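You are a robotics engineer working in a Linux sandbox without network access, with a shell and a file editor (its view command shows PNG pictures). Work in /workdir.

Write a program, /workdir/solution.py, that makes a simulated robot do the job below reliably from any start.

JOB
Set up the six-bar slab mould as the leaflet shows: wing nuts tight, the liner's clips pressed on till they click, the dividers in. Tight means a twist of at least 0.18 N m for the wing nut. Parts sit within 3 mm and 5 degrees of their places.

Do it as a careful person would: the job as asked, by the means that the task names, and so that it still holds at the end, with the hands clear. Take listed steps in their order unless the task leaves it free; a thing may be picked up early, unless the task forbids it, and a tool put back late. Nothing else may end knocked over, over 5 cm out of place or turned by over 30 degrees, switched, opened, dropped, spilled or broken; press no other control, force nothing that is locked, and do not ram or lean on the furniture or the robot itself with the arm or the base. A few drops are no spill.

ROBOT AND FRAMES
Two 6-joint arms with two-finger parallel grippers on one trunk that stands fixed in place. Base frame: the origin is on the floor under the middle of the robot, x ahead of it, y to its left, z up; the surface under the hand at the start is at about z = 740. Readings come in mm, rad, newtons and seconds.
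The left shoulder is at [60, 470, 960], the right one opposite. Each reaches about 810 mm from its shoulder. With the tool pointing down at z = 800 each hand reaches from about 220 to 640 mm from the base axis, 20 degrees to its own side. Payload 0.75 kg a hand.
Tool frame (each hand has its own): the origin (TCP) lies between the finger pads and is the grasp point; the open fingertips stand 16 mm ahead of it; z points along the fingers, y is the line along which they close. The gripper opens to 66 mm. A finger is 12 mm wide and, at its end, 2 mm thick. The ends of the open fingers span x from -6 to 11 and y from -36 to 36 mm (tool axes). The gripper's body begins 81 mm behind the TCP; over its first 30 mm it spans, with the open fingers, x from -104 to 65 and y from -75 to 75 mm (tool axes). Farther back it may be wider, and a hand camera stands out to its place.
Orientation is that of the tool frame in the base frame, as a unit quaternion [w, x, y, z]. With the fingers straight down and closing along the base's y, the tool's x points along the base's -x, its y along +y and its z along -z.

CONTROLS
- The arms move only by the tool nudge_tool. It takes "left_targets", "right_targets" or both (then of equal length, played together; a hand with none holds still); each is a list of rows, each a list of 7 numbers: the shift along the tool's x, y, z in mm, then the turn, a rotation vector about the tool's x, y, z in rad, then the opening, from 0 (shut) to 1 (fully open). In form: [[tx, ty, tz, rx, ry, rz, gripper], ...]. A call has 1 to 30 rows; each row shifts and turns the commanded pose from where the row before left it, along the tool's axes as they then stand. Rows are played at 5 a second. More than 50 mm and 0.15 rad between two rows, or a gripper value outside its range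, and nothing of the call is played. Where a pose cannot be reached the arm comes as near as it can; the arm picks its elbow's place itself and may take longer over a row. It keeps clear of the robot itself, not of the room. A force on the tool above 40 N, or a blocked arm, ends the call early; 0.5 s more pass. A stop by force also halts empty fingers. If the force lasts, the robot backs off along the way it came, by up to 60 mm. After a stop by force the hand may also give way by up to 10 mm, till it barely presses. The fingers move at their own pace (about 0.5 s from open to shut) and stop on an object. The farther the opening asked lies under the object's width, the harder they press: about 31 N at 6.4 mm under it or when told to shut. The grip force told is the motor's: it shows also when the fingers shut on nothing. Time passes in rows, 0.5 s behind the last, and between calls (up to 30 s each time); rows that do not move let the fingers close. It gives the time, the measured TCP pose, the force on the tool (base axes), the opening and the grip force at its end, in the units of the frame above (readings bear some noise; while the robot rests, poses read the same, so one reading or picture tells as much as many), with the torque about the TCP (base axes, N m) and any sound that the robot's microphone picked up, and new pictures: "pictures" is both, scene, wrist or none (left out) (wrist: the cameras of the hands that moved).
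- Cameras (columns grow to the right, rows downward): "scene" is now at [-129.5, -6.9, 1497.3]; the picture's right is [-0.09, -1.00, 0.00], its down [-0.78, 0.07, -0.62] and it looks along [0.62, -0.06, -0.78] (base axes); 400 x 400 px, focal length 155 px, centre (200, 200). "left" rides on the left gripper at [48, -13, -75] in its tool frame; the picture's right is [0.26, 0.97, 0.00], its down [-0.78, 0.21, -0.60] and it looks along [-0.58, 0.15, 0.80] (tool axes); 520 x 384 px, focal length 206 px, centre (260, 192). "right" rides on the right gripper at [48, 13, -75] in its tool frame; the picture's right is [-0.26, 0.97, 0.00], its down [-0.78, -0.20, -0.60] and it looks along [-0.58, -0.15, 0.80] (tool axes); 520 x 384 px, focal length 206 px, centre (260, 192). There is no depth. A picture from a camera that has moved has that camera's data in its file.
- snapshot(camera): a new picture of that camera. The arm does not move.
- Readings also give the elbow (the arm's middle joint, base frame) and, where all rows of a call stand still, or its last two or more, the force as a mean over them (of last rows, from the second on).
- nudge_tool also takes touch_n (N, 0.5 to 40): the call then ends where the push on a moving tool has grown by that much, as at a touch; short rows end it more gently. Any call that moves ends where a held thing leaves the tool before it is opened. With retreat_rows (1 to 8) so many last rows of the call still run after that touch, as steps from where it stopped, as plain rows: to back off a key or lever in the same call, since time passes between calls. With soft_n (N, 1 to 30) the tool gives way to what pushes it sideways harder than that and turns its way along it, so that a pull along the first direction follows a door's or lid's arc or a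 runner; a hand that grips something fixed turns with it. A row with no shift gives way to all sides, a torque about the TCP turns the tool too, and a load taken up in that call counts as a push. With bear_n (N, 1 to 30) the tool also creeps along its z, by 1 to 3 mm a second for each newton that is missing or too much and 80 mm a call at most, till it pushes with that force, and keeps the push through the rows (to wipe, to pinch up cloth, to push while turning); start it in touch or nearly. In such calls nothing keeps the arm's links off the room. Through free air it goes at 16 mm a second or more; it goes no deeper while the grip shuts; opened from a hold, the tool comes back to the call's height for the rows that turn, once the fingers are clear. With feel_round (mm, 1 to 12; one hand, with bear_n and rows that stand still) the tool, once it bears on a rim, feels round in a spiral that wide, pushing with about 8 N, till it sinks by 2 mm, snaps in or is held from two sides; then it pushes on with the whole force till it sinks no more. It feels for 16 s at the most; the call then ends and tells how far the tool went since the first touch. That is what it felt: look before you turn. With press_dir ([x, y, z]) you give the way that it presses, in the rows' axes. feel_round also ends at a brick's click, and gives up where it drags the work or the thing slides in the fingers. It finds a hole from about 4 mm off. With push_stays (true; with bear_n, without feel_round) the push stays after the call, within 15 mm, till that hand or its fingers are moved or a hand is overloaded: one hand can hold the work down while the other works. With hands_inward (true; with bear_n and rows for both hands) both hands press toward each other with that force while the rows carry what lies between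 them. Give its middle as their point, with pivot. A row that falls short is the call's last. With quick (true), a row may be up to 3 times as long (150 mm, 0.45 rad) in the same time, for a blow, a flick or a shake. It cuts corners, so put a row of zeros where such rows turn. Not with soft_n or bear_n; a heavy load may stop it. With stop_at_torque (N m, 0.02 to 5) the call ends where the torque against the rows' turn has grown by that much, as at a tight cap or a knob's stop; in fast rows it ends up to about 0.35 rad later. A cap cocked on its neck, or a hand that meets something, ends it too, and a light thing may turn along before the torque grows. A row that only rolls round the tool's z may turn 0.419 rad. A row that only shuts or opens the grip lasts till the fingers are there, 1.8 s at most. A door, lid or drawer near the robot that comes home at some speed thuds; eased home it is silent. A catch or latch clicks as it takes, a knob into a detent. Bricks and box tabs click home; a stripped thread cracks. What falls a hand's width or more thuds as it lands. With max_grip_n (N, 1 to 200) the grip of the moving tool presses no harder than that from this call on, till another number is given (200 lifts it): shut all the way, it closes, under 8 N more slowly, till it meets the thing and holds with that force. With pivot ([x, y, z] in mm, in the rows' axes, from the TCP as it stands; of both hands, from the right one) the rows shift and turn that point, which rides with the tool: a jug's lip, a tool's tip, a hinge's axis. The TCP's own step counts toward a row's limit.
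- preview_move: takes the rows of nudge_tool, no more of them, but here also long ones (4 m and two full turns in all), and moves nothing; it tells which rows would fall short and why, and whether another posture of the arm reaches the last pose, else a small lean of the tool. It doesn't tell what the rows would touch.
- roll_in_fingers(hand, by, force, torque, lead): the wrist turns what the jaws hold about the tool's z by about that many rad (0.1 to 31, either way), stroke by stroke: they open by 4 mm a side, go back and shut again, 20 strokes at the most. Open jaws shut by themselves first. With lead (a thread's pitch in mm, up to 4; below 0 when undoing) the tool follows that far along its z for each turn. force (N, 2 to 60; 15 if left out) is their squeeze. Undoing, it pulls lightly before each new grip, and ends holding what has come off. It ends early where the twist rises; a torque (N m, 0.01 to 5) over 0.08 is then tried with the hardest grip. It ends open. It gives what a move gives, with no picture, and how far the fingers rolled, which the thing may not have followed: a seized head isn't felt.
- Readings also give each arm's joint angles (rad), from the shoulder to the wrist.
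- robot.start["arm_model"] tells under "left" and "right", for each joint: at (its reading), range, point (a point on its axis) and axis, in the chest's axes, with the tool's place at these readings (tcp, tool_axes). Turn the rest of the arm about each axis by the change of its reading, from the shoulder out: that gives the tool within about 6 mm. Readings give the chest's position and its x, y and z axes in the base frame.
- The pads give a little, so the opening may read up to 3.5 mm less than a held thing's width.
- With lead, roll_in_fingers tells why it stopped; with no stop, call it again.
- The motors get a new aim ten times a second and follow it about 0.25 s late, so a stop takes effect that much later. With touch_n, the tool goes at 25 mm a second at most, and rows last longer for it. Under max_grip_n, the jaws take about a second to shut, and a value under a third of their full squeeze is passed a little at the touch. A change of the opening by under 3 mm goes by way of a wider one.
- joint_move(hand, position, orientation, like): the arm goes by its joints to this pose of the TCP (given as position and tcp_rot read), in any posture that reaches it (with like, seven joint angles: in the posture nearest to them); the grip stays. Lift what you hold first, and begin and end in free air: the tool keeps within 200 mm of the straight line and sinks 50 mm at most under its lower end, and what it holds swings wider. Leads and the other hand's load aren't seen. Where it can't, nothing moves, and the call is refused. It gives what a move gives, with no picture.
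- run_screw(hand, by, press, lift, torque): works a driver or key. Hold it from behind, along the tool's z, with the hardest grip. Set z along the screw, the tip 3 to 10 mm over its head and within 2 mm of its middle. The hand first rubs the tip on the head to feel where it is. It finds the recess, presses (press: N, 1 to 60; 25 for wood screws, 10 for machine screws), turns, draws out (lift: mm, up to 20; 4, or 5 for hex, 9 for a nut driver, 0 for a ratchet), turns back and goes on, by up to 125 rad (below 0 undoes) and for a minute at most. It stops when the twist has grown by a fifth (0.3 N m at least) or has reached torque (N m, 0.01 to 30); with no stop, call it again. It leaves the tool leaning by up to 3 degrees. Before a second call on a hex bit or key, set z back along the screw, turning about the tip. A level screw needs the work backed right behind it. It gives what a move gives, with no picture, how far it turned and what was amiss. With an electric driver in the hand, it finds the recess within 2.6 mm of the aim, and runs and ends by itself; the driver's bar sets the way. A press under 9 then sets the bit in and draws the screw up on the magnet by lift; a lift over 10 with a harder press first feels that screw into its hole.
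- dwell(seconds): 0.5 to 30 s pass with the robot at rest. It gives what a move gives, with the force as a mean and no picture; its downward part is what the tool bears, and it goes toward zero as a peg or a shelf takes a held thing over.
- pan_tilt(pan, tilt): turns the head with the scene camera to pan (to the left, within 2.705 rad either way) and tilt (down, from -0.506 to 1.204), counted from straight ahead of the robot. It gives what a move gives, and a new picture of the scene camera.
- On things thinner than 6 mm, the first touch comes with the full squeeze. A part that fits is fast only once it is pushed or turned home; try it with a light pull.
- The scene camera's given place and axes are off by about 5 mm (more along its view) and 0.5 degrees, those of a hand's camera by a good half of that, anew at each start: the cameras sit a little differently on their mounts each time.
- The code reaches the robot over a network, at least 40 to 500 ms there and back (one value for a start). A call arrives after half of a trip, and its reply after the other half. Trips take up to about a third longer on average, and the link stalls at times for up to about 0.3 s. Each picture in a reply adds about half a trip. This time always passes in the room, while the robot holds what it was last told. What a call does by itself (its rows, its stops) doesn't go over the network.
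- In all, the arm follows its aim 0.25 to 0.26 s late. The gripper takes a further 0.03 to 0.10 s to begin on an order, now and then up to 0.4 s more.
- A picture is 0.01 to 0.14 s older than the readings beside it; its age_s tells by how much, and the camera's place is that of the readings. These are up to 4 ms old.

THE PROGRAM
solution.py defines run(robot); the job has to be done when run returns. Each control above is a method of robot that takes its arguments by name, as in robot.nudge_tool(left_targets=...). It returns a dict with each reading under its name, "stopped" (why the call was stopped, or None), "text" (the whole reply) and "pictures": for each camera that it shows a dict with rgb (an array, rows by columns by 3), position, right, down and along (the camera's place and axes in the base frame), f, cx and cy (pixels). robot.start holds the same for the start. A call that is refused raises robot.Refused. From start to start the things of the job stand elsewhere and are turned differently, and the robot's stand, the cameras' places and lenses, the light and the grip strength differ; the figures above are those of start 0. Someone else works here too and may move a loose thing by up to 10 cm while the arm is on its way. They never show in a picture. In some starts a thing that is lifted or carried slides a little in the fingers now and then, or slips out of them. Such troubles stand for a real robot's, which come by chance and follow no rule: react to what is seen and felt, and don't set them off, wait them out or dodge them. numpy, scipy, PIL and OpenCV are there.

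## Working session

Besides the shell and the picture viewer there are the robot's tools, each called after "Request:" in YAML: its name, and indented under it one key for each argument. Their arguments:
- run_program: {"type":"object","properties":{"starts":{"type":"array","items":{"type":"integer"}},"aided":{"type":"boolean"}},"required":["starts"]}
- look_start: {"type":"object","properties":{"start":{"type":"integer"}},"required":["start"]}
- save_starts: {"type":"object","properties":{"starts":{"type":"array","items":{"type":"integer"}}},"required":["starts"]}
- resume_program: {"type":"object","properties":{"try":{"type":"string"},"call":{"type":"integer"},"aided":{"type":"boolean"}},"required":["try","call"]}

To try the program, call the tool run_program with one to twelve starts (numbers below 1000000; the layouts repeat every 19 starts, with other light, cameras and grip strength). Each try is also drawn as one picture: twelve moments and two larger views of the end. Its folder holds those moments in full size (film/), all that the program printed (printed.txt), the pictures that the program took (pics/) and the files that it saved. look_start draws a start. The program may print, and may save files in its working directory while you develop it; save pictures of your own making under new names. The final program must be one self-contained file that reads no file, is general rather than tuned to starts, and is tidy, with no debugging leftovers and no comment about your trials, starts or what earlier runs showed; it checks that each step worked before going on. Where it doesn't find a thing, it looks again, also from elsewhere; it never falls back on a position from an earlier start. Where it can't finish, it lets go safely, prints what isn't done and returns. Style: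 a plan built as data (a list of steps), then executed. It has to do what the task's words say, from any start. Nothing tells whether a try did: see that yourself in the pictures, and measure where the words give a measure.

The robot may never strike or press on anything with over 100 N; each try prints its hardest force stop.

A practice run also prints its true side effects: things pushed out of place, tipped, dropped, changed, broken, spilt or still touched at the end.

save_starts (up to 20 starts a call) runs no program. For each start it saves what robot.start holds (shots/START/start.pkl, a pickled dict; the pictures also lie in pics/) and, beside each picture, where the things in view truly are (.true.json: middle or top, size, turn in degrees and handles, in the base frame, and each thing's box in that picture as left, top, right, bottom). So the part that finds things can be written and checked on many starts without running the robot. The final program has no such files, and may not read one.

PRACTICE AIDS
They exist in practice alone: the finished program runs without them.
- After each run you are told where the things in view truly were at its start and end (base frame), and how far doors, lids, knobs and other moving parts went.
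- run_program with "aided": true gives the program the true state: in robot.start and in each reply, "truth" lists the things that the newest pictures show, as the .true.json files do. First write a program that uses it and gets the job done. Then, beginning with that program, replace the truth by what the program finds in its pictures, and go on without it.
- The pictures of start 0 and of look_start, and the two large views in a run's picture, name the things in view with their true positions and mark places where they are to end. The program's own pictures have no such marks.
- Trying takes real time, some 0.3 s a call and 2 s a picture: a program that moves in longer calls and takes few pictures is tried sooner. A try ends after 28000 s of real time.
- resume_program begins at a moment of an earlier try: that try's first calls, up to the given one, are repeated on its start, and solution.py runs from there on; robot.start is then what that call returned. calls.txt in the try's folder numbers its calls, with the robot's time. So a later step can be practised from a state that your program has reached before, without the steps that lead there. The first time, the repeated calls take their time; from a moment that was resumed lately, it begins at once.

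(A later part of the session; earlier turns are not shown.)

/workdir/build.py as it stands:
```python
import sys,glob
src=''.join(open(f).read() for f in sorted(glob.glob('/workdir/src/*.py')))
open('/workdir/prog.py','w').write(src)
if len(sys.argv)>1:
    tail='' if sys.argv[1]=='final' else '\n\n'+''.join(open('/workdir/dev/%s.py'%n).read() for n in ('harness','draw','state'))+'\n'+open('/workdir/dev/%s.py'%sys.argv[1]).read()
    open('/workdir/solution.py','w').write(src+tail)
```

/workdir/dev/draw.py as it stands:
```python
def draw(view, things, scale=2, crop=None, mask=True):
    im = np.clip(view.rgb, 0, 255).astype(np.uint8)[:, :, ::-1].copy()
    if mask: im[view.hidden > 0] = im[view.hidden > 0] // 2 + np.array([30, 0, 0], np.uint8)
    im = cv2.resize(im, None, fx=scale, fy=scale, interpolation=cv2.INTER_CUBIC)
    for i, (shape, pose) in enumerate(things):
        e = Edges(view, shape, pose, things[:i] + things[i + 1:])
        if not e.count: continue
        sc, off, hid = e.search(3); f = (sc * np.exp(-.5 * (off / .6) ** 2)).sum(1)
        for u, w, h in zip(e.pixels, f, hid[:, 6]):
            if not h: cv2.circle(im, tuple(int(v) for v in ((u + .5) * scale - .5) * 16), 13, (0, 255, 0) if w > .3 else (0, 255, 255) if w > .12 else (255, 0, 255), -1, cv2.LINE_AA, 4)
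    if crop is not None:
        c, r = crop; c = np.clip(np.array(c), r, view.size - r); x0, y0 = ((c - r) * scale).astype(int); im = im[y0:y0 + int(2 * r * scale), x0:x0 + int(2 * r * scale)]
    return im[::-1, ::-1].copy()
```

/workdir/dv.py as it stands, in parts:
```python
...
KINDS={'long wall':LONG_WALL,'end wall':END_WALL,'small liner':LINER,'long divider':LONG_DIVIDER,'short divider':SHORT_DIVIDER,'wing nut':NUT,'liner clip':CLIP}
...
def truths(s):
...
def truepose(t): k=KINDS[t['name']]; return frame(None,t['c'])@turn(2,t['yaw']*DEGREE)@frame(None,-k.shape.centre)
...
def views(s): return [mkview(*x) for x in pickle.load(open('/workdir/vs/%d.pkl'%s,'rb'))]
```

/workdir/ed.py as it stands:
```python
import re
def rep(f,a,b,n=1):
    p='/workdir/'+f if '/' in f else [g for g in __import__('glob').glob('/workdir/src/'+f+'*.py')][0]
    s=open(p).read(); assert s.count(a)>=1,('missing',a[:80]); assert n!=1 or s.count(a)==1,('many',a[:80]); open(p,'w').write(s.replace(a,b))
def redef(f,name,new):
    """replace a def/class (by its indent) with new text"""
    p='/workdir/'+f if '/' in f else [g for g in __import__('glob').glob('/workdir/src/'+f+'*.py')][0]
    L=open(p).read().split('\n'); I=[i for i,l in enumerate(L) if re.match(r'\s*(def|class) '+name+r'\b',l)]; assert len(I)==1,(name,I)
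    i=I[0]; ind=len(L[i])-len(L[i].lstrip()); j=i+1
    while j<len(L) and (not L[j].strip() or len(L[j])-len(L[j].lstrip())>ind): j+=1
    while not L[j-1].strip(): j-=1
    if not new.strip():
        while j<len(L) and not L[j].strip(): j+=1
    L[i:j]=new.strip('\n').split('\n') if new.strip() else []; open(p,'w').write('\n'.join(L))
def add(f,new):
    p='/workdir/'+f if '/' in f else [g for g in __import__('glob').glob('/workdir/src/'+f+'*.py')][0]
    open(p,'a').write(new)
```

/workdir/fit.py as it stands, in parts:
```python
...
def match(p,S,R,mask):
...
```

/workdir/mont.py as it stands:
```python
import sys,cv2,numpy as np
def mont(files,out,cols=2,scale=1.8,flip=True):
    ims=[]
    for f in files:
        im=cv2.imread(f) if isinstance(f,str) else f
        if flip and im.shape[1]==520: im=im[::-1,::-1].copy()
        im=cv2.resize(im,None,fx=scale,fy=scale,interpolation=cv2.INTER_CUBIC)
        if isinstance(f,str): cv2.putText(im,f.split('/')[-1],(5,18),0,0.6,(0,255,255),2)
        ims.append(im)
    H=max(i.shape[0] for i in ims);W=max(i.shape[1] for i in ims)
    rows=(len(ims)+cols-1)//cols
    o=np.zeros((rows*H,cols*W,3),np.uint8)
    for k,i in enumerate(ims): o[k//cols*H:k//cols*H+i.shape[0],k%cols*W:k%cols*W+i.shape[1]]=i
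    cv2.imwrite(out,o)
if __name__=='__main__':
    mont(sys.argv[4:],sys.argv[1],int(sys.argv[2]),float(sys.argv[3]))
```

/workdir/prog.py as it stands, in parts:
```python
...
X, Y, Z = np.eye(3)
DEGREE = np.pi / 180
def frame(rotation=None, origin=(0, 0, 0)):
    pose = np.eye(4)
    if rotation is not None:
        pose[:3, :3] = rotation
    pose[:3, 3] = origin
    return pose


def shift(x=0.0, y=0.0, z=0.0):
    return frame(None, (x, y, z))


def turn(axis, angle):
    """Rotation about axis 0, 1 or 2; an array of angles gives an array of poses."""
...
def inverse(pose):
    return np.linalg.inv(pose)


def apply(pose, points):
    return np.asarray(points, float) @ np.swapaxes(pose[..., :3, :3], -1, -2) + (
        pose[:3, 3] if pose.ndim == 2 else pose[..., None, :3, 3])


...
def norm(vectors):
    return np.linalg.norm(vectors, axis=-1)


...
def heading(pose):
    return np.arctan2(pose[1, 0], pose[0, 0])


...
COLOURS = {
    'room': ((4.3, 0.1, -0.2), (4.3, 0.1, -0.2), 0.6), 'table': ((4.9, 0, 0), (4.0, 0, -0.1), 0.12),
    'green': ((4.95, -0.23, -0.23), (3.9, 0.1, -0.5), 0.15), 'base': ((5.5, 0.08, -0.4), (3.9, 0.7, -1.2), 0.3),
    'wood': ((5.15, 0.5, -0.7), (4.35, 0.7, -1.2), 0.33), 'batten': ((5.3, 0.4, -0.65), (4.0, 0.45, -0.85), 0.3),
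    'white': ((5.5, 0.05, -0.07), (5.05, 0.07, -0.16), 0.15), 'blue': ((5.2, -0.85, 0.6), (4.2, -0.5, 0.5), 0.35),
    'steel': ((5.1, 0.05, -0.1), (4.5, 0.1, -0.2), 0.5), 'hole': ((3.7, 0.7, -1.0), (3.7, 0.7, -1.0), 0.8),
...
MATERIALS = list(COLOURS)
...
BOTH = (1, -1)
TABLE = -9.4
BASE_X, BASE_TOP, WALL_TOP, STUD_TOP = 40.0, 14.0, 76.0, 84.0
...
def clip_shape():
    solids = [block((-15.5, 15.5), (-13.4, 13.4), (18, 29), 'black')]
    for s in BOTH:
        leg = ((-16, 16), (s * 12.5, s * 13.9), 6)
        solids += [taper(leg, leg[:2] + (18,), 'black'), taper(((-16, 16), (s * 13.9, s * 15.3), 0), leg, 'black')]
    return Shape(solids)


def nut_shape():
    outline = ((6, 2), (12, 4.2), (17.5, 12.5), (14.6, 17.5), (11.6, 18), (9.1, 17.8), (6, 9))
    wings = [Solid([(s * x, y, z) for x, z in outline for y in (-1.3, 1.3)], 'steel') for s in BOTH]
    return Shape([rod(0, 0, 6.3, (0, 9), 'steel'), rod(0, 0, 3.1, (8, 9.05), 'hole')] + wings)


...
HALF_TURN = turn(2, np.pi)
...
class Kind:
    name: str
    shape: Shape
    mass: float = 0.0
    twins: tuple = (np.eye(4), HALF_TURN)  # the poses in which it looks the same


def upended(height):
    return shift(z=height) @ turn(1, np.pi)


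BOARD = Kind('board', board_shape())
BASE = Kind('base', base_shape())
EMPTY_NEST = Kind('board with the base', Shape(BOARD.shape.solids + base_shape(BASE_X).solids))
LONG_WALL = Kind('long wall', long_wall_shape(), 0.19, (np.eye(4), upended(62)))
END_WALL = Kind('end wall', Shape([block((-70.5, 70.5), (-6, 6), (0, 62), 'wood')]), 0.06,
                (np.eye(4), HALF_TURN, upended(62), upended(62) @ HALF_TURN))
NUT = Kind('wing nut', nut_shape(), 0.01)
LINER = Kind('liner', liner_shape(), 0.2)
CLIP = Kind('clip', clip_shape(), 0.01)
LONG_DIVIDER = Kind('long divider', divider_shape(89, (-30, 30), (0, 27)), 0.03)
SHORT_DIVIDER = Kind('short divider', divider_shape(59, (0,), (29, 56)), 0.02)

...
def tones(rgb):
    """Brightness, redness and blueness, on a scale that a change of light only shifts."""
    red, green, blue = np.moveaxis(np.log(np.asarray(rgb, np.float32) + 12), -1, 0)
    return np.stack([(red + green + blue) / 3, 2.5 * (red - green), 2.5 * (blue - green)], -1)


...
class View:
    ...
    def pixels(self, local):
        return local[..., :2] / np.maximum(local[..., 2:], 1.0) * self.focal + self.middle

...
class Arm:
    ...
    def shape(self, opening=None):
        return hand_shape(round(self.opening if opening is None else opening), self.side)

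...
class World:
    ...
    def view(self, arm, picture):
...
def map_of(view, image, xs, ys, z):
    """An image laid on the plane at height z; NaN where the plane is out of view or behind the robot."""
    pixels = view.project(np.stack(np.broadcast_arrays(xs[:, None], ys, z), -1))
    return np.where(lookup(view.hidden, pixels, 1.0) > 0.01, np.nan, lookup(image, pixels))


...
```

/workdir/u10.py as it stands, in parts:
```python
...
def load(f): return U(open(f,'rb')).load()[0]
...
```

View /workdir/v/m.png

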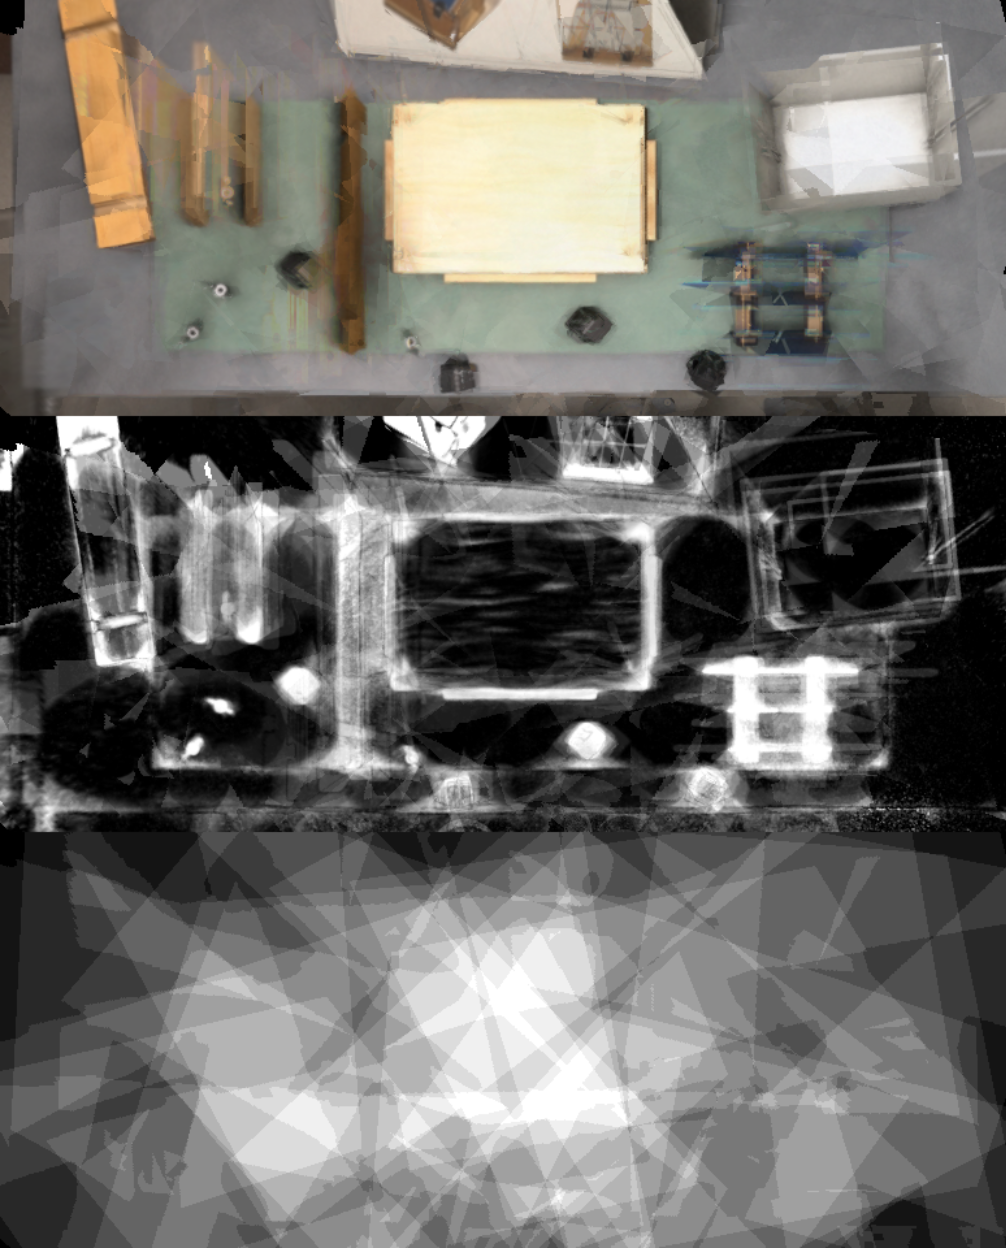

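```bash
cd /workdir && python3 -c "
import pickle,numpy as np
np.set_printoptions(precision=0,suppress=True)
T=pickle.load(open('truth.pkl','rb'))
for n in ('long wall','small liner','wing nut','liner clip'):
    print(n)
    for s in range(19):
        print(s,' | '.join('%d %d %d y%d t%d'%(*t['c'],t['yaw'],t['tilt']) for t in T[s] if t['name']==n and (n!='long wall' or abs(t['c'][1]-195)>1)), end='\n' if n[0] in 'w' or 'clip' in n else ' ;; ')
    print()
print({t['name'] for s in range(19) for t in T[s]})
"
```

```text
long wall
0 121 441 22 y172 t0 ;; 1 93 239 31 y-2 t0 ;; 2 57 480 22 y165 t0 ;; 3 121 476 5 y-171 t95 ;; 4 -58 271 31 y3 t0 ;; 5 0 250 31 y0 t0 ;; 6 10 258 31 y-2 t0 | 21 474 22 y2 t0 ;; 7 0 250 31 y0 t0 ;; 8 0 250 31 y0 t0 ;; 9 0 250 31 y0 t0 ;; 10 0 250 31 y0 t0 ;; 11 0 250 31 y0 t0 ;; 12 0 250 31 y0 t0 ;; 13 0 250 31 y0 t0 ;; 14 0 250 31 y0 t0 ;; 15 0 250 31 y0 t0 ;; 16 42 253 31 y176 t0 ;; 17 0 250 31 y0 t0 ;; 18 0 250 31 y0 t0 ;; 
small liner
0 102 -371 31 y-159 t0 ;; 1 139 -358 31 y113 t0 ;; 2 96 -396 31 y119 t0 ;; 3 86 -385 31 y96 t0 ;; 4 144 -340 31 y-175 t0 ;; 5 147 -372 31 y17 t0 ;; 6 144 -340 31 y106 t0 ;; 7 145 -350 31 y-134 t0 ;; 8 108 -353 31 y0 t0 ;; 9 57 -261 31 y-88 t0 ;; 10 65 -335 31 y-105 t0 ;; 11 77 -322 31 y-73 t0 ;; 12 107 -357 31 y144 t0 ;; 13 128 -316 31 y-13 t0 ;; 14 101 -332 31 y146 t0 ;; 15 93 -387 31 y147 t0 ;; 16 113 -387 31 y136 t0 ;; 17 66 -329 31 y80 t0 ;; 18 108 -340 31 y178 t0 ;; 
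wing nut
0 -187 436 0 y29 t0 | -83 461 0 y-94 t0 | -190 246 0 y-96 t0 | 210 342 0 y-133 t0
1 -187 157 0 y58 t0 | -34 463 0 y-60 t0 | -187 94 0 y151 t0 | -90 469 0 y131 t0
2 -126 43 9 y91 t0 | -178 207 0 y-3 t0 | 149 245 9 y90 t0 | -125 467 0 y-127 t0
3 -75 345 9 y-119 t0 | 37 338 9 y6 t0 | -135 125 9 y-157 t0 | -124 377 9 y-41 t0
4 53 524 0 y100 t0 | 42 435 3 y-104 t44 | 96 423 9 y-5 t0 | -69 418 9 y30 t0
5 -4 424 9 y150 t0 | 120 407 9 y-101 t0 | 62 510 0 y-2 t0 | -126 302 9 y-135 t0
6 -12 409 9 y-38 t0 | -167 442 0 y36 t0 | -162 299 2 y-168 t22 | -80 356 9 y-150 t0
7 -176 356 0 y91 t0 | 12 404 9 y147 t0 | 112 410 9 y-169 t0 | 54 505 0 y-141 t0
8 196 259 0 y-39 t0 | -148 340 9 y19 t0 | 127 439 0 y-135 t0 | -187 227 0 y-90 t0
9 -43 354 9 y-45 t0 | -83 147 9 y90 t0 | 103 479 0 y57 t0 | -171 312 -3 y-107 t118
10 -53 383 9 y84 t0 | 107 466 0 y-70 t0 | -104 449 -3 y-176 t90 | 106 406 9 y-179 t0
11 -97 330 9 y167 t0 | -54 411 9 y-115 t0 | -159 437 0 y12 t0 | 70 420 9 y-112 t0
12 -2 515 0 y-77 t0 | -65 487 0 y-28 t0 | -38 358 9 y-145 t0 | 52 422 9 y-41 t0
13 -186 414 0 y-51 t0 | -145 325 9 y84 t0 | -55 438 0 y40 t0 | -162 486 0 y-99 t0
14 -121 333 9 y169 t0 | -89 85 9 y-165 t0 | -1 420 9 y17 t0 | -186 323 0 y42 t0
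15 143 449 0 y54 t0 | 17 497 0 y-176 t0 | -106 115 9 y115 t0 | -165 103 0 y143 t0
16 168 444 0 y92 t0 | -35 416 9 y-178 t0 | 53 401 9 y15 t0 | -97 156 9 y-150 t0
17 -92 368 9 y146 t0 | 152 436 0 y-19 t0 | -149 317 9 y-102 t0 | -87 472 0 y3 t0
18 17 439 -3 y-150 t90 | -186 104 0 y-108 t0 | 48 528 0 y137 t0 | 84 442 -3 y-172 t90

liner clip
0 -147 337 14 y-168 t0 | -170 152 10 y20 t19 | -143 -195 10 y85 t17 | -136 -132 14 y142 t0
1 -168 332 10 y-127 t17 | -145 47 10 y-77 t17 | -153 -145 10 y-51 t17 | 3 -326 14 y-70 t0
2 -130 347 14 y148 t0 | -179 -153 5 y-62 t0 | 114 -197 14 y-36 t0 | -187 -241 5 y85 t0
3 -52 252 14 y-135 t0 | -174 71 5 y-174 t0 | -115 -77 14 y-41 t0 | -168 -216 10 y64 t17
4 -118 -98 14 y177 t0 | -165 19 10 y165 t17 | -170 110 5 y-1 t0 | -171 -267 5 y-5 t0
5 -176 374 5 y110 t0 | -94 139 14 y-21 t0 | -65 297 14 y53 t0 | -175 -109 5 y66 t0
6 63 199 14 y-178 t0 | -177 82 5 y-67 t0 | -152 -160 10 y75 t17 | 8 -268 14 y109 t0
7 -178 89 5 y10 t0 | -166 -138 10 y-90 t17 | -177 -252 5 y7 t0 | -94 120 14 y-3 t0
8 -142 133 14 y56 t0 | -165 -118 10 y149 t17 | -66 -179 14 y80 t0 | -126 72 14 y-77 t0
9 -173 129 5 y-75 t0 | -167 33 10 y165 t21 | -112 -63 14 y-92 t0 | -168 -114 5 y-177 t0
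10 -133 -103 14 y-38 t0 | -176 -167 5 y-96 t0 | -117 -183 14 y92 t0 | -177 -304 5 y107 t0
11 -136 -164 14 y12 t0 | -126 115 14 y-61 t0 | -185 -302 5 y-77 t0 | -182 -76 5 y111 t0
12 -124 143 14 y-166 t0 | -136 349 14 y47 t0 | -183 -346 5 y-24 t0 | -174 -15 5 y71 t0
13 -159 102 10 y67 t17 | -184 -9 5 y154 t0 | -180 -336 5 y-15 t0 | -103 -62 14 y68 t0
14 -162 96 10 y104 t17 | -183 -121 5 y-154 t0 | -119 -175 14 y92 t0 | -116 -33 14 y-151 t0
15 -52 390 14 y-104 t0 | 122 -206 14 y142 t0 | -115 -35 14 y90 t0 | 64 -220 14 y-21 t0
16 -166 370 5 y180 t0 | -143 -5 14 y176 t0 | -161 104 10 y113 t17 | -114 -194 14 y167 t0
17 -149 47 10 y114 t17 | -181 148 5 y21 t0 | -177 -168 5 y-64 t0 | -172 -252 5 y-36 t0
18 -124 25 14 y-55 t0 | -179 203 5 y-101 t0 | 89 -174 14 y-88 t0 | 119 -221 14 y84 t0

{'liner clip', 'short divider', 'small liner', 'leaflet', 'wing nut', 'slab mould board', 'slat', 'end wall', 'long wall', 'washcloth', 'mould base', 'long divider'}
```

```bash
cd /workdir && python3 - <<'E'
from ed import *
rep('b_','''    twins: tuple = (np.eye(4), HALF_TURN)  # the poses in which it looks the same
''','''    twins: tuple = (np.eye(4), HALF_TURN)  # the poses in which it looks the same
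    rolls: tuple = (0,)  # the turns about its x, in degrees, at which it can lie
''')
rep('b_',"0.19, (np.eye(4), upended(62)))","0.19, (np.eye(4), upended(62)), (0, 90, -90))")
rep('b_',"upended(62) @ HALF_TURN))","upended(62) @ HALF_TURN), (0, 90))")
rep('b_',"nut_shape(), 0.01)","nut_shape(), 0.01, rolls=(0, 90, 118))")
rep('b_',"clip_shape(), 0.01)","clip_shape(), 0.01, rolls=(0, 90, 180))")
rep('b_',"(0, 27)), 0.03)","(0, 27)), 0.03, rolls=(0, 90))")
rep('b_',"(29, 56)), 0.02)","(29, 56)), 0.02, rolls=(0, 90))")
redef('c_','hide','''
    def outline(self, clouds, grow=0):
        """The pixels within the outlines of convex clouds of points."""
        mask = np.zeros(self.hidden.shape, np.uint8)
        for cloud in clouds:
            local = apply(inverse(self.camera), cloud)
            ahead, behind = local[local[:, 2] >= 4], local[local[:, 2] < 4]
            if len(ahead):
                share = (ahead[:, None, 2:] - 4) / (ahead[:, None, 2:] - behind[:, 2:])
                cut = (ahead[:, None] + share * (behind - ahead[:, None])).reshape(-1, 3)
                cv2.fillConvexPoly(mask, cv2.convexHull(np.rint(self.pixels(np.vstack([ahead, cut]))).astype(np.int32)), 1)
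        return cv2.dilate(mask, np.ones((2 * grow + 1,) * 2)) > 0

    def hide(self, clouds):
        """Hides what is dark or grey within the outlines of these clouds."""
        level = self.rgb.max(2)
        dark = (level < 75) & self.outline(clouds, 5)
        sheen = (level < 130) & (self.rgb.min(2) > 0.88 * level) & self.outline(clouds)
        hidden = cv2.morphologyEx((dark | sheen).astype(np.uint8), cv2.MORPH_CLOSE, np.ones((5, 5)))
        self.hidden = cv2.dilate(hidden, np.ones((5, 5))).astype(np.float32)
''')
add('g_','''

def ramp(values, low, high):
    return np.clip((values - low) / (high - low), 0, 1)


def ground(x, y):
    """The height of the board or the table at a place."""
    return np.where((np.abs(x) < 150) & (np.abs(y) < 425), 0.0, TABLE)


def strangeness(view, usable):
    """How much each pixel differs from the bare board or table around it."""
    board, table = ([solid.points[solid.points[:, 2] == solid.points[:, 2].max()]] for solid in BOARD.shape.solids[:2])
    on_board, result = view.outline(board), np.full(usable.shape, np.inf, np.float32)
    small = view.tones[::4, ::4]
    for region, material in ((on_board, 'green'), (view.outline(table) & ~on_board, 'table')):
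        bare = ((region & usable)[::4, ::4] & (norm(small[..., 1:] - COLOURS[material][0][1:]) < 0.2)).astype(np.float32)
        if bare.sum() > 20:
            usual = middle = np.median(small[bare > 0], 0)
            for width in (0.35, 0.2, 0.12):
                weight = bare * np.exp(-(norm(small - usual) / width) ** 2)
                total, weight = (cv2.GaussianBlur(image, (0, 0), 5) for image in (small * weight[..., None], weight))
                usual = (total + 0.02 * middle) / (weight[..., None] + 0.02)
            distance = norm((view.tones - cv2.resize(usual, tuple(view.size))) * np.float32([1, 1.5, 1.5]))
            result = np.where(cv2.dilate(region.astype(np.uint8), np.ones((9, 9))), np.minimum(result, distance), result)
    return np.where(np.isfinite(result), result, np.nan)


def evidence(view, kind, things):
    """For each pixel, from 0 to 1, whether it shows the material of a kind; NaN where it shows something known."""
    solids = [apply(pose, solid.points) for shape, pose in things for solid in shape.solids]
    usable = ~view.outline(solids[2:], 2) & (view.hidden == 0)
    warmth, material = view.tones[..., 1] - view.tones[..., 2], MATERIALS[kind.shape.materials[0]]
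    if material in ('wood', 'blue'):
        shown = ramp(warmth, 0.45, 0.85) if material == 'wood' else ramp(-warmth, 0.3, 0.7)
    else:
        shown = ramp(strangeness(view, usable), 0.08, 0.3) * ramp(-np.abs(warmth - 0.1), -0.9, -0.6)
    return np.where(usable, cv2.dilate(shown.astype(np.float32), np.ones((2, 2))), np.nan).astype(np.float32)


def resting(kind, roll):
    """The pose in which a part lies on the origin, turned about its x by so many degrees."""
    pose = turn(0, roll * DEGREE)
    points = apply(pose, kind.shape.points)
    return shift(*-(points.min(0) + points.max(0))[:2] / 2, -points[:, 2].min()) @ pose


def stencil(kind, pose, cell):
    """Weights that add up what lies within a part's outline from above, less what lies round it."""
    size = int((kind.shape.radius + 10) / cell)
    inside = np.zeros((2 * size + 1,) * 2, np.uint8)
    for solid in kind.shape.solids:
        corners = np.rint((apply(pose, solid.points)[:, 1::-1] / cell + size) * 8).astype(np.int32)
        cv2.fillConvexPoly(inside, cv2.convexHull(corners), 1, shift=3)
    gap = ndimage.distance_transform_edt(inside == 0) * cell
    around = (gap > 1.5 * cell) & (gap < 10 + cell)
    return (inside / inside.sum() - around / around.sum()).astype(np.float32)


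def guesses(views, kind, things, xs, ys):
    """Places in an area where all views agree on the material and outline of a kind, the likeliest first.
    Each is a score and a few poses."""
    cell = float(np.clip(kind.shape.radius / 25, 1.5, 3))
    xs, ys = (np.arange(low, high, cell, dtype=np.float32) for low, high in (xs, ys))
    floor, clues = ground(xs[:, None], ys), [evidence(view, kind, things) for view in views]
    yaws = np.linspace(0, np.pi, int(np.clip(kind.shape.radius / 2.5, 12, 60)), endpoint=False)
    poses, scores = [], []
    for roll in kind.rolls:
        rest = resting(kind, roll)
        height = apply(rest, kind.shape.points)[:, 2].max()
        layers = np.array([[map_of(view, clue, xs, ys, floor + share * height) for view, clue in zip(views, clues)]
                           for share in (0.3, 0.85)])
        seen = np.isfinite(layers).sum(1)
        agreed = np.exp((np.nansum(np.log(0.15 + layers), 1) + 0.7 * np.log(0.3)) / (seen + 0.7)).mean(0) - 0.15
        poses.append(turn(2, yaws) @ rest)
        scores.append([cv2.filter2D(agreed.astype(np.float32), -1, stencil(kind, pose, cell)) for pose in poses[-1]])
    scores = np.array(scores)
    best = scores.max((0, 1))
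    while best.max() > 0.08:
        i, j = np.unravel_index(best.argmax(), best.shape)
        here = scores[:, :, i, j]
        yield best[i, j], [shift(xs[i], ys[j], floor[i, j]) @ poses[k][here[k].argmax()]
                           for k in np.argsort(-here.max(1)) if here[k].max() > 0.6 * best[i, j]]
        best[np.hypot(xs[:, None] - xs[i], ys - ys[j]) < 22] = 0
''')
E
cat > w2.py <<'E'
from dv import *
import itertools
def tp(t):
    k=KINDS[t['name']]; T=truepose(t)
    if t['name']=='long wall' and t['tilt']>80: T=frame(None,t['c'])@turn(2,t['yaw']*DEGREE)@turn(0,np.pi/2)@shift(z=-31)
    return T
for s in eval(sys.argv[1]):
    V=views(s); things=[(BOARD.shape,np.eye(4)),(BASE.shape,shift(BASE_X))]; print('==',s)
    for name in ('long wall','end wall','small liner','long divider','short divider','liner clip','wing nut'):
        k=KINDS[name]; T=[t for t in truths(s) if t['name']==name]; t0=time.time(); out=[]
        for sc,ps in itertools.islice(guesses(V,k,things,(-205,240),(-520,580)),len(T)+2):
            c=apply(ps[0],k.shape.centre); t=min(T,key=lambda t:norm(t['c']-c)); d=norm((t['c']-c)[:2])
            out.append('%.2f '%sc+('d%.0f y%+.0f r%.0f/%.0f'%(d,(heading(ps[0])/DEGREE-t['yaw']+90)%180-90,np.degrees(np.arccos(ps[0][2,2])),t['tilt']) if d<30 else 'X(%d,%d)'%(c[0],c[1])))
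        print(' %-8s %.1fs'%(name[:8],time.time()-t0),' | '.join(out))
        things+=[(k.shape,tp(t)) for t in T]
E
python3 build.py && python3 w2.py "(0,3,9)"
```

```text
== 0
 long wal 0.8s 0.48 d2 y+0 r0/0 | 0.46 d5 y-1 r0/0 | 0.44 d29 y-1 r0/0 | 0.43 d23 y+0 r0/0
 end wall 0.4s 0.57 d2 y+0 r0/0 | 0.52 d2 y+0 r0/0 | 0.46 d22 y+0 r0/0 | 0.45 d26 y+0 r0/0
 small li 0.6s 0.34 X(68,-376) | 0.32 X(77,-397) | 0.30 d14 y-2 r0/0
 long div 0.5s 0.43 d2 y-2 r0/0 | 0.39 d22 y-2 r0/0 | 0.39 d26 y-2 r0/0
 short di 0.4s 0.39 d2 y+0 r0/0 | 0.36 d1 y+0 r0/0 | 0.32 d23 y+0 r0/0 | 0.32 d24 y+0 r0/0
 liner cl 1.8s 0.52 d2 y+80 r0/17 | 0.51 d0 y+83 r0/0 | 0.41 d7 y+3 r0/0 | 0.39 d2 y+25 r0/19 | 0.31 X(192,-127) | 0.30 X(23,332)
 wing nut 1.7s 0.53 d1 y+4 r0/0 | 0.52 d2 y-2 r90/0 | 0.51 X(-205,-20) | 0.50 X(-205,35) | 0.49 X(-205,-43) | 0.48 X(-205,59)
== 3
 long wal 0.8s 0.52 d3 y+0 r90/95 | 0.49 d26 y+0 r90/95 | 0.45 d2 y+0 r0/0 | 0.45 X(71,470)
 end wall 0.4s 0.53 d2 y+0 r0/0 | 0.51 d2 y+0 r0/0 | 0.42 d22 y+0 r0/0 | 0.41 d26 y+0 r0/0
 small li 0.5s 0.37 d24 y-8 r0/0 | 0.34 X(74,-340) | 0.33 X(101,-337)
 long div 0.5s 0.41 d2 y-2 r0/0 | 0.37 d26 y-2 r0/0 | 0.37 d22 y+2 r0/0
 short di 0.4s 0.32 d3 y+0 r0/0 | 0.31 d2 y+0 r0/0 | 0.27 d26 y+0 r0/0 | 0.26 d21 y+0 r0/0
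 liner cl 1.8s 0.62 d1 y+86 r0/0 | 0.50 d2 y+0 r0/0 | 0.47 d1 y-19 r0/17 | 0.47 d2 y+9 r0/0 | 0.37 X(29,333) | 0.29 X(-73,342)
 wing nut 1.7s 0.65 d1 y-1 r0/0 | 0.55 d0 y-4 r0/0 | 0.49 d6 y-38 r90/0 | 0.48 X(-205,123) | 0.47 X(-205,-130) | 0.46 X(-205,188)
== 9
 long wal 0.8s 0.29 d1 y+0 r0/0 | 0.28 d4 y+0 r0/0 | 0.28 X(86,371) | 0.27 X(53,371)
 end wall 0.4s 0.46 d2 y+0 r0/0 | 0.46 d2 y+0 r0/0 | 0.35 d26 y+0 r0/0 | 0.34 d22 y-6 r0/0
 small li 0.6s 0.33 X(65,-310) | 0.32 d19 y-0 r0/0 | 0.31 X(56,-217)
 long div 0.5s 0.36 d3 y+2 r0/0 | 0.31 d22 y+2 r0/0 | 0.29 d26 y-2 r0/0
 short di 0.4s 0.36 d2 y+0 r0/0 | 0.30 d21 y+0 r0/0 | 0.29 d26 y+0 r0/0 | 0.29 d1 y+0 r0/0
 liner cl 1.8s 0.53 d1 y+2 r90/0 | 0.50 d1 y+0 r0/21 | 0.47 d2 y+12 r0/0 | 0.38 d5 y-60 r0/0 | 0.31 X(207,-176) | 0.30 X(-161,314)
 wing nut 1.6s 0.61 d2 y+0 r0/0 | 0.61 d1 y+0 r0/0 | 0.52 d4 y+2 r0/118 | 0.46 d5 y+3 r0/0 | 0.45 X(23,-368) | 0.44 X(-205,285)/workdir/prog.py:1113: RuntimeWarning: invalid value encountered in log
  agreed = np.exp((np.nansum(np.log(0.15 + layers), 1) + 0.7 * np.log(0.3)) / (seen + 0.7)).mean(0) - 0.15
```

```bash
cd /workdir && cat > w3.py <<'E'
from dv import *
from w2 import tp
s=int(sys.argv[1]); V=views(s); things=[(BOARD.shape,np.eye(4)),(BASE.shape,shift(BASE_X))]; out=[]
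xs,ys=np.arange(-220.,260,2),np.arange(-560.,600,2); floor=ground(xs[:,None],ys)
for name in ('long wall','end wall','small liner','long divider','short divider','liner clip','wing nut'):
    k=KINDS[name]; T=[t for t in truths(s) if t['name']==name]
    if name in ('long wall','small liner','liner clip','wing nut'):
        clues=[evidence(v,k,things) for v in V]; row=[]
        for share in (0.3,0.85) if k is not LINER else (0.06,1):
            L=np.array([map_of(v,c,xs,ys,floor+share*k.shape.high[2]) for v,c in zip(V,clues)]); seen=np.isfinite(L).sum(0)
            row.append(np.exp((np.nansum(np.log(0.15+L),0)+.7*np.log(.3))/(seen+.7))[::-1,::-1]-.15)
        out.append(np.hstack(row))
    things+=[(k.shape,tp(t)) for t in T]
cv2.imwrite('v/m.png',np.clip(np.vstack(out)*255,0,255).astype(np.uint8))
E
sed -i 's/^for s in eval(sys.argv\[1\]):/for s in eval(sys.argv[1]) if __name__=="__main__" else ():/' w2.py; python3 w3.py 9
```

```text
/workdir/w3.py:11: RuntimeWarning: invalid value encountered in log
  row.append(np.exp((np.nansum(np.log(0.15+L),0)+.7*np.log(.3))/(seen+.7))[::-1,::-1]-.15)
```

View /workdir/v/m.png

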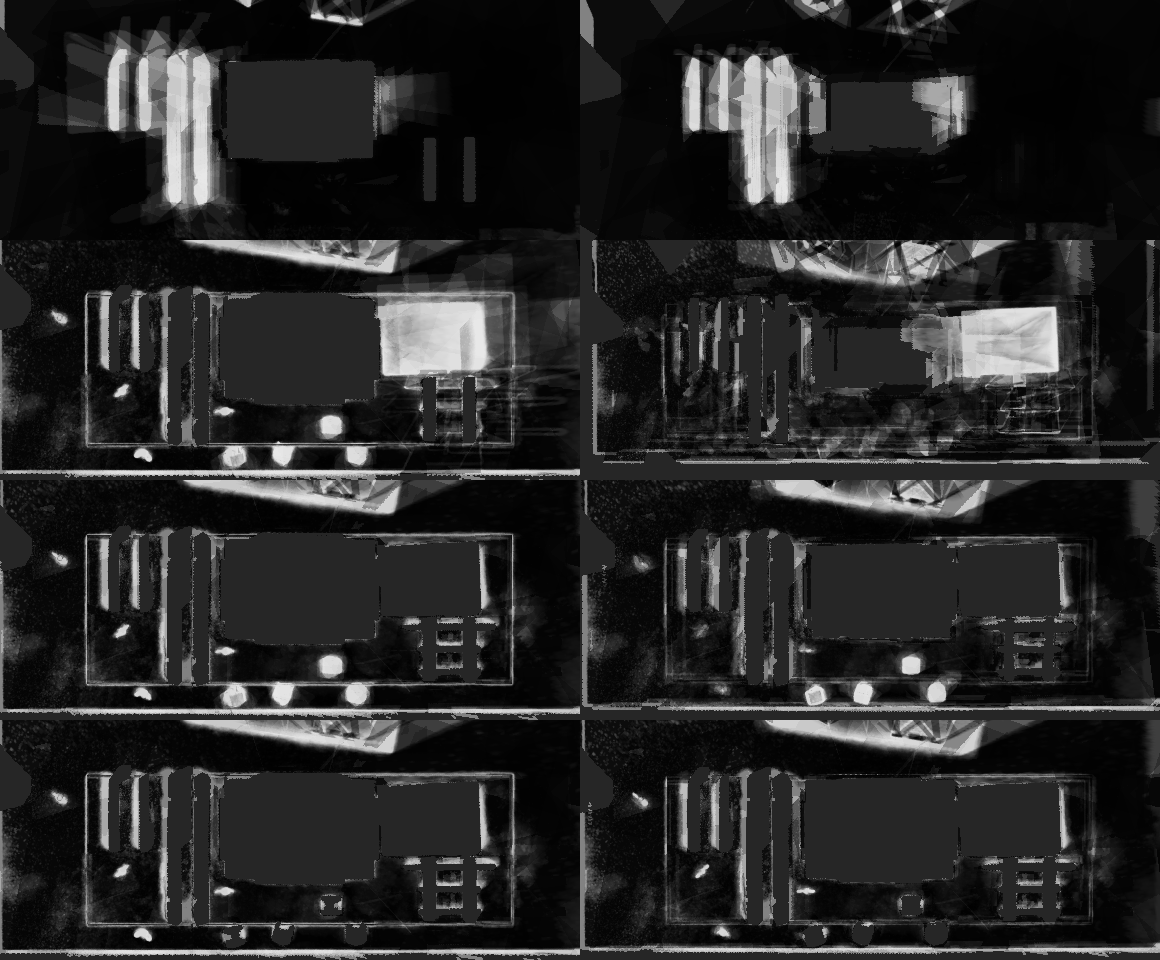

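```bash
cd /workdir && python3 - <<'E'
from ed import *
redef('g_','guesses','''
def agreement(views, clues, xs, ys, z):
    """A map of how far all views agree that there is something at height z."""
    layers = np.array([map_of(view, clue, xs, ys, z) for view, clue in zip(views, clues)])
    total = np.nansum(np.log(0.15 + np.abs(layers)), 0) + 0.7 * np.log(0.3)
    return (np.exp(total / (np.isfinite(layers).sum(0) + 0.7)) - 0.15).astype(np.float32)


def without_lines(image, length):
    """Takes out what is longer than so many cells: edges and shadows."""
    lines = [cv2.line(np.zeros((length | 1,) * 2, np.uint8), *(
        tuple(int(round(length // 2 * (1 + s * part))) for part in (np.cos(angle), np.sin(angle))) for s in BOTH), 1)
        for angle in np.arange(12) * np.pi / 12]
    return image - np.max([cv2.morphologyEx(image, cv2.MORPH_OPEN, line) for line in lines], 0)


def guesses(views, kind, things, xs, ys):
    """Places in an area where the views agree on the material and outline of a kind, the likeliest first.
    Each is a score and a few poses."""
    small = kind.shape.radius < 40
    cell = 1.5 if small else 2.5
    xs, ys = (np.arange(low, high, cell, dtype=np.float32) for low, high in (xs, ys))
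    floor, clues = ground(xs[:, None], ys), [evidence(view, kind, things) for view in views]
    yaws = np.linspace(0, np.pi, 12 if small else 60, endpoint=False)
    poses, scores = [], []
    for roll in kind.rolls:
        rest = resting(kind, roll)
        height = apply(rest, kind.shape.points)[:, 2].max()
        low, high = (agreement(views, clues, xs, ys, floor + share * height) for share in ((0.3, 0.85) if small else (0.6, 1)))
        agreed = without_lines((low + high) / 2, 40) if small else np.minimum(low, high)
        poses.append(turn(2, yaws) @ rest)
        scores.append([cv2.filter2D(agreed, -1, stencil(kind, pose, cell)).astype(np.float16) for pose in poses[-1]])
    scores = np.array(scores)
    best = scores.max((0, 1))
    while best.max() > 0.08:
        i, j = np.unravel_index(best.argmax(), best.shape)
        here = scores[:, :, i, j]
        found = [shift(xs[i], ys[j], floor[i, j]) @ poses[k][here[k].argmax()]
                 for k in np.argsort(-here.max(1)) if here[k].max() > 0.6 * best[i, j]]
        yield best[i, j], found
        outline = cv2.convexHull(apply(found[0], kind.shape.points)[:, 1::-1].astype(np.float32))
        taken = cv2.fillConvexPoly(np.zeros(best.shape, np.uint8), np.int32((outline - (ys[0], xs[0])) / cell), 1)
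        best[cv2.dilate(taken, np.ones((11, 11))) > 0] = 0
''')
rep('./w2.py','(-205,240)','(-200,240)')
E
python3 build.py && (python3 w2.py "range(0,10)" > /tmp/a.txt & python3 w2.py "range(10,19)" > /tmp/b.txt; wait); cat /tmp/a.txt /tmp/b.txt > /tmp/c.txt; for k in "long wal" "end wall" "small li" "long div" "short di" "liner cl" "wing nut"; do echo $k; grep "$k" /tmp/c.txt | cut -c15- | sed 's/ r0\/0//g' | cat -n | cut -c5-; done
```

```text
long wal
 1	 0.52 d1 y-1 | 0.51 d2 y+0 | 0.33 d22 y-1 r90/0 | 0.27 X(87,372)
 2	 0.35 d2 y+0 | 0.34 d0 y+0 | 0.27 X(50,370) | 0.24 X(67,312)
end wall
 1	 0.60 d2 y+0 | 0.58 d2 y+0 | 0.30 X(232,577) | 0.22 d28 y-45 r90/0
 2	 0.59 d2 y+0 | 0.51 d4 y+0 | 0.24 d20 y-3 r90/0 | 0.22 d20 y+0 r90/0
small li
 1	 0.33 X(67,-372) | 0.21 X(232,-5) | 0.19 X(142,-345)
 2	 0.33 d4 y+0 | 0.18 X(227,-72) | 0.17 X(237,265)
long div
 1	 0.50 d2 y+0 | 0.36 X(-127,-307) | 0.32 X(-80,-310)
 2	 0.54 d0 y+0 | 0.34 X(-125,-297) | 0.28 X(-80,-325)
short di
 1	 0.54 d2 y+0 | 0.48 d0 y+0 | 0.19 X(-127,-375) | 0.19 X(-125,-227)
 2	 0.48 d0 y+0 | 0.41 d0 y+0 | 0.22 X(-127,-227) | 0.17 X(-82,-227)
liner cl
wing nut/workdir/prog.py:1129: RuntimeWarning: overflow encountered in cast
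  scores.append([cv2.filter2D(agreed, -1, stencil(kind, pose, cell)).astype(np.float16) for pose in poses[-1]])
/workdir/prog.py:1129: RuntimeWarning: overflow encountered in cast
  scores.append([cv2.filter2D(agreed, -1, stencil(kind, pose, cell)).astype(np.float16) for pose in poses[-1]])
Traceback (most recent call last):
  File "/workdir/w2.py", line 12, in <module>
    c=apply(ps[0],k.shape.centre); t=min(T,key=lambda t:norm(t['c']-c)); d=norm((t['c']-c)[:2])
            ~~^^^
IndexError: list index out of range
Traceback (most recent call last):
  File "/workdir/w2.py", line 12, in <module>
    c=apply(ps[0],k.shape.centre); t=min(T,key=lambda t:norm(t['c']-c)); d=norm((t['c']-c)[:2])
            ~~^^^
IndexError: list index out of range
```

```bash
cd /workdir && python3 - <<'E'
from ed import *
rep('g_',"cv2.morphologyEx(image, cv2.MORPH_OPEN, line) for","cv2.morphologyEx(image, cv2.MORPH_OPEN, line, borderType=cv2.BORDER_REPLICATE) for")
E
python3 build.py; cat > w3.py <<'E'
from dv import *
from w2 import tp
out=[]
for s in eval(sys.argv[1]):
  V=views(s); things=[(BOARD.shape,np.eye(4)),(BASE.shape,shift(BASE_X))]
  xs,ys=np.arange(-100.,300,2),np.arange(-560.,-100,2); floor=ground(xs[:,None],ys); k=LINER
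  clues=[evidence(v,k,things) for v in V]; row=[]
  for share in (0.06,.6,1): row.append(agreement(V,clues,xs,ys,floor+share*62)[::-1,::-1,None].repeat(3,2)*255)
  M=np.array([[map_of(v,v.rgb[...,c].copy(),xs,ys,62) for c in range(3)] for v in V]); row.append(np.nan_to_num(np.nanmean(M,0)).transpose(1,2,0)[::-1,::-1,::-1])
  out.append(np.hstack(row))
cv2.imwrite('v/m.png',np.clip(np.vstack(out),0,255).astype(np.uint8))
E
python3 w3.py "(0,3,5,7,10)" 2>/dev/null
```

```text
(no output)
```

View /workdir/v/m.png

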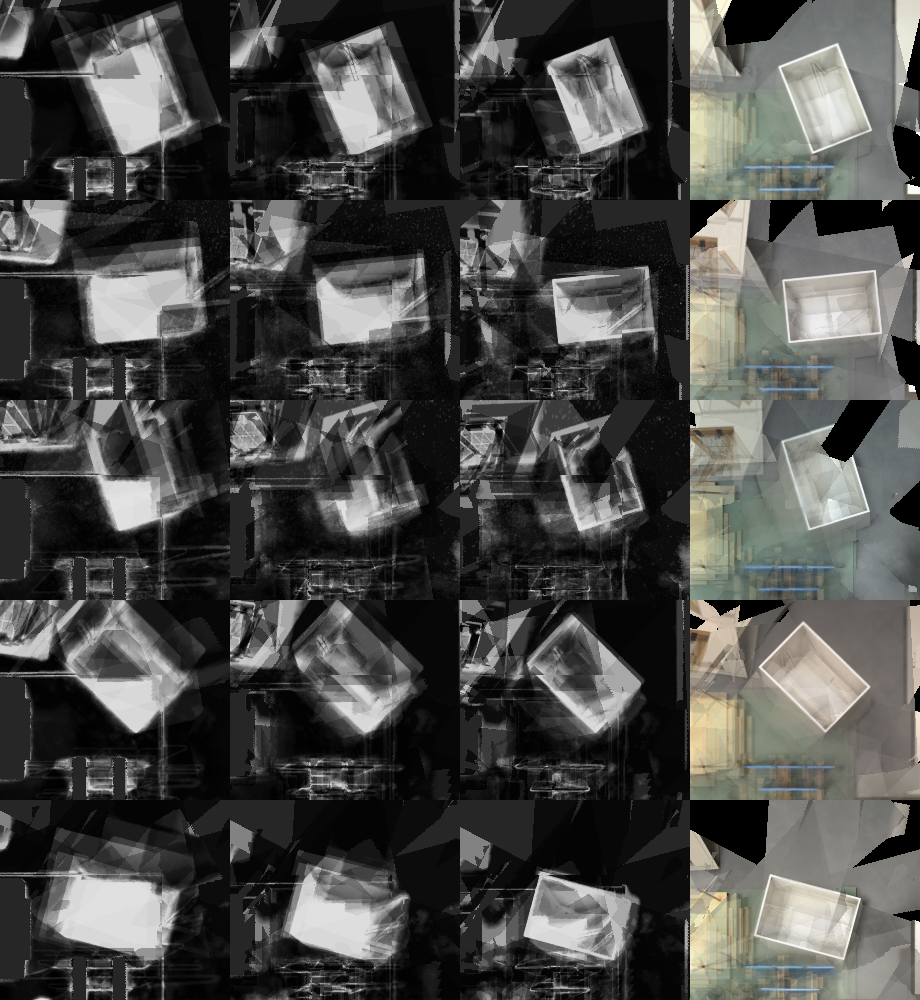

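```bash
cd /workdir && python3 - <<'E'
from ed import *
rep('g_','''    else:
        shown = ramp(strangeness''','''    elif material == 'white':
        shown = ramp(cv2.morphologyEx(view.tones[..., 0], cv2.MORPH_TOPHAT, np.ones((11, 11))), 0.04, 0.25)
    else:
        shown = ramp(strangeness''')
redef('g_','stencil','''
def stencil(kind, pose, cell):
    """Weights that add up what lies within the outline of a part's upper half, less what lies round it."""
    size = int((kind.shape.radius + 10) / cell)
    inside, top = np.zeros((2 * size + 1,) * 2, np.uint8), apply(pose, kind.shape.points)[:, 2].max()
    for points in (apply(pose, solid.points) for solid in kind.shape.solids):
        if points[:, 2].max() > 0.45 * top:
            cv2.fillConvexPoly(inside, cv2.convexHull(np.int32((points[:, 1::-1] / cell + size) * 8)), 1, shift=3)
    gap = ndimage.distance_transform_edt(inside == 0) * cell
    around = (gap > 1.5 * cell) & (gap < 10 + cell)
    return (inside / inside.sum() - around / around.sum()).astype(np.float32)
''')
redef('g_','guesses','''
def guesses(views, kind, things, xs, ys):
    """Places in an area where the views agree on the material and outline of a kind, the likeliest first.
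    Each is a score and a few poses."""
    small = kind.shape.radius < 40
    cell, shares, turns = (1.5, (0.3, 0.85), 12) if small else (2.5, (1.0,), 60)
    xs, ys = (np.arange(low, high, cell, dtype=np.float32) for low, high in (xs, ys))
    floor, clues = ground(xs[:, None], ys), [evidence(view, kind, things) for view in views]
    poses, scores = [], []
    for roll in kind.rolls:
        poses.append(turn(2, np.arange(turns) * np.pi / turns) @ resting(kind, roll))
        height = apply(poses[-1][0], kind.shape.points)[:, 2].max()
        levels = [np.mean([agreement(views, clues, xs, ys, level + share * height) for share in shares], 0)
                  for level in ([floor] if small else [0, TABLE])]
        levels = [without_lines(levels[0], 40)] if small else levels
        matches = ([cv2.filter2D(level, -1, stencil(kind, pose, cell)) for level in levels] for pose in poses[-1])
        scores.append([np.where(floor == 0, match[0], match[-1]).astype(np.float16) for match in matches])
    scores = np.array(scores)
    best = scores.max((0, 1))
    while best.max() > 0.08:
        i, j = np.unravel_index(best.argmax(), best.shape)
        here = scores[:, :, i, j]
        found = [shift(xs[i], ys[j], floor[i, j]) @ poses[k][here[k].argmax()]
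                 for k in np.argsort(-here.max(1)) if here[k].max() > 0.6 * best[i, j]]
        yield best[i, j], found
        outline = cv2.convexHull(apply(found[0], kind.shape.points)[:, 1::-1].astype(np.float32))
        taken = cv2.fillConvexPoly(np.zeros(best.shape, np.uint8), np.int32((outline - (ys[0], xs[0])) / cell), 1)
        best[cv2.dilate(taken, np.ones((11, 11))) > 0] = 0
''')
E
cat > w2.sh <<'E'
python3 build.py && (python3 $1 "range(0,10)" > /tmp/a.txt & python3 $1 "range(10,19)" > /tmp/b.txt; wait); cat /tmp/a.txt /tmp/b.txt > /tmp/c.txt; for k in "long wal" "end wall" "small li" "long div" "short di" "liner cl" "wing nut"; do echo $k; grep "$k" /tmp/c.txt | cut -c15- | sed 's/ r0\/0//g;s/ y[+-]0//g;s/0\././g' | nl -v0 -w2 -s' '; done
E
sed -i 's/len(T)+2/len(T)+1+(k is NUT)/' w2.py; bash w2.sh w2.py
```

```text
long wal
 0  .51 d2 | .50 d11 y-1 | .31 X(237,447)
 1  .34 d2 | .32 d5 | .27 X(50,370)
end wall
 0  .60 d2 | .58 d2 | .27 X(190,160)
 1  .58 d2 | .52 d4 | .31 X(237,15)
small li
 0  .46 d2 | .14 X(67,-252)
 1  .34 d0 | .11 X(107,-187)
long div
 0  .55 d0 | .46 X(-125,-302)
 1  .55 d0 | .41 X(-125,-287)
short di
 0  .69 d0 | .61 d0 | .25 X(-125,-227)
 1  .59 d0 | .54 d0 | .25 X(-125,-227)
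liner cl
wing nut/workdir/prog.py:1131: RuntimeWarning: overflow encountered in cast
  scores.append([np.where(floor == 0, match[0], match[-1]).astype(np.float16) for match in matches])
/workdir/prog.py:1131: RuntimeWarning: overflow encountered in cast
  scores.append([np.where(floor == 0, match[0], match[-1]).astype(np.float16) for match in matches])
Traceback (most recent call last):
  File "/workdir/w2.py", line 12, in <module>
    c=apply(ps[0],k.shape.centre); t=min(T,key=lambda t:norm(t['c']-c)); d=norm((t['c']-c)[:2])
            ~~^^^
IndexError: list index out of range
Traceback (most recent call last):
  File "/workdir/w2.py", line 12, in <module>
    c=apply(ps[0],k.shape.centre); t=min(T,key=lambda t:norm(t['c']-c)); d=norm((t['c']-c)[:2])
            ~~^^^
IndexError: list index out of range
```

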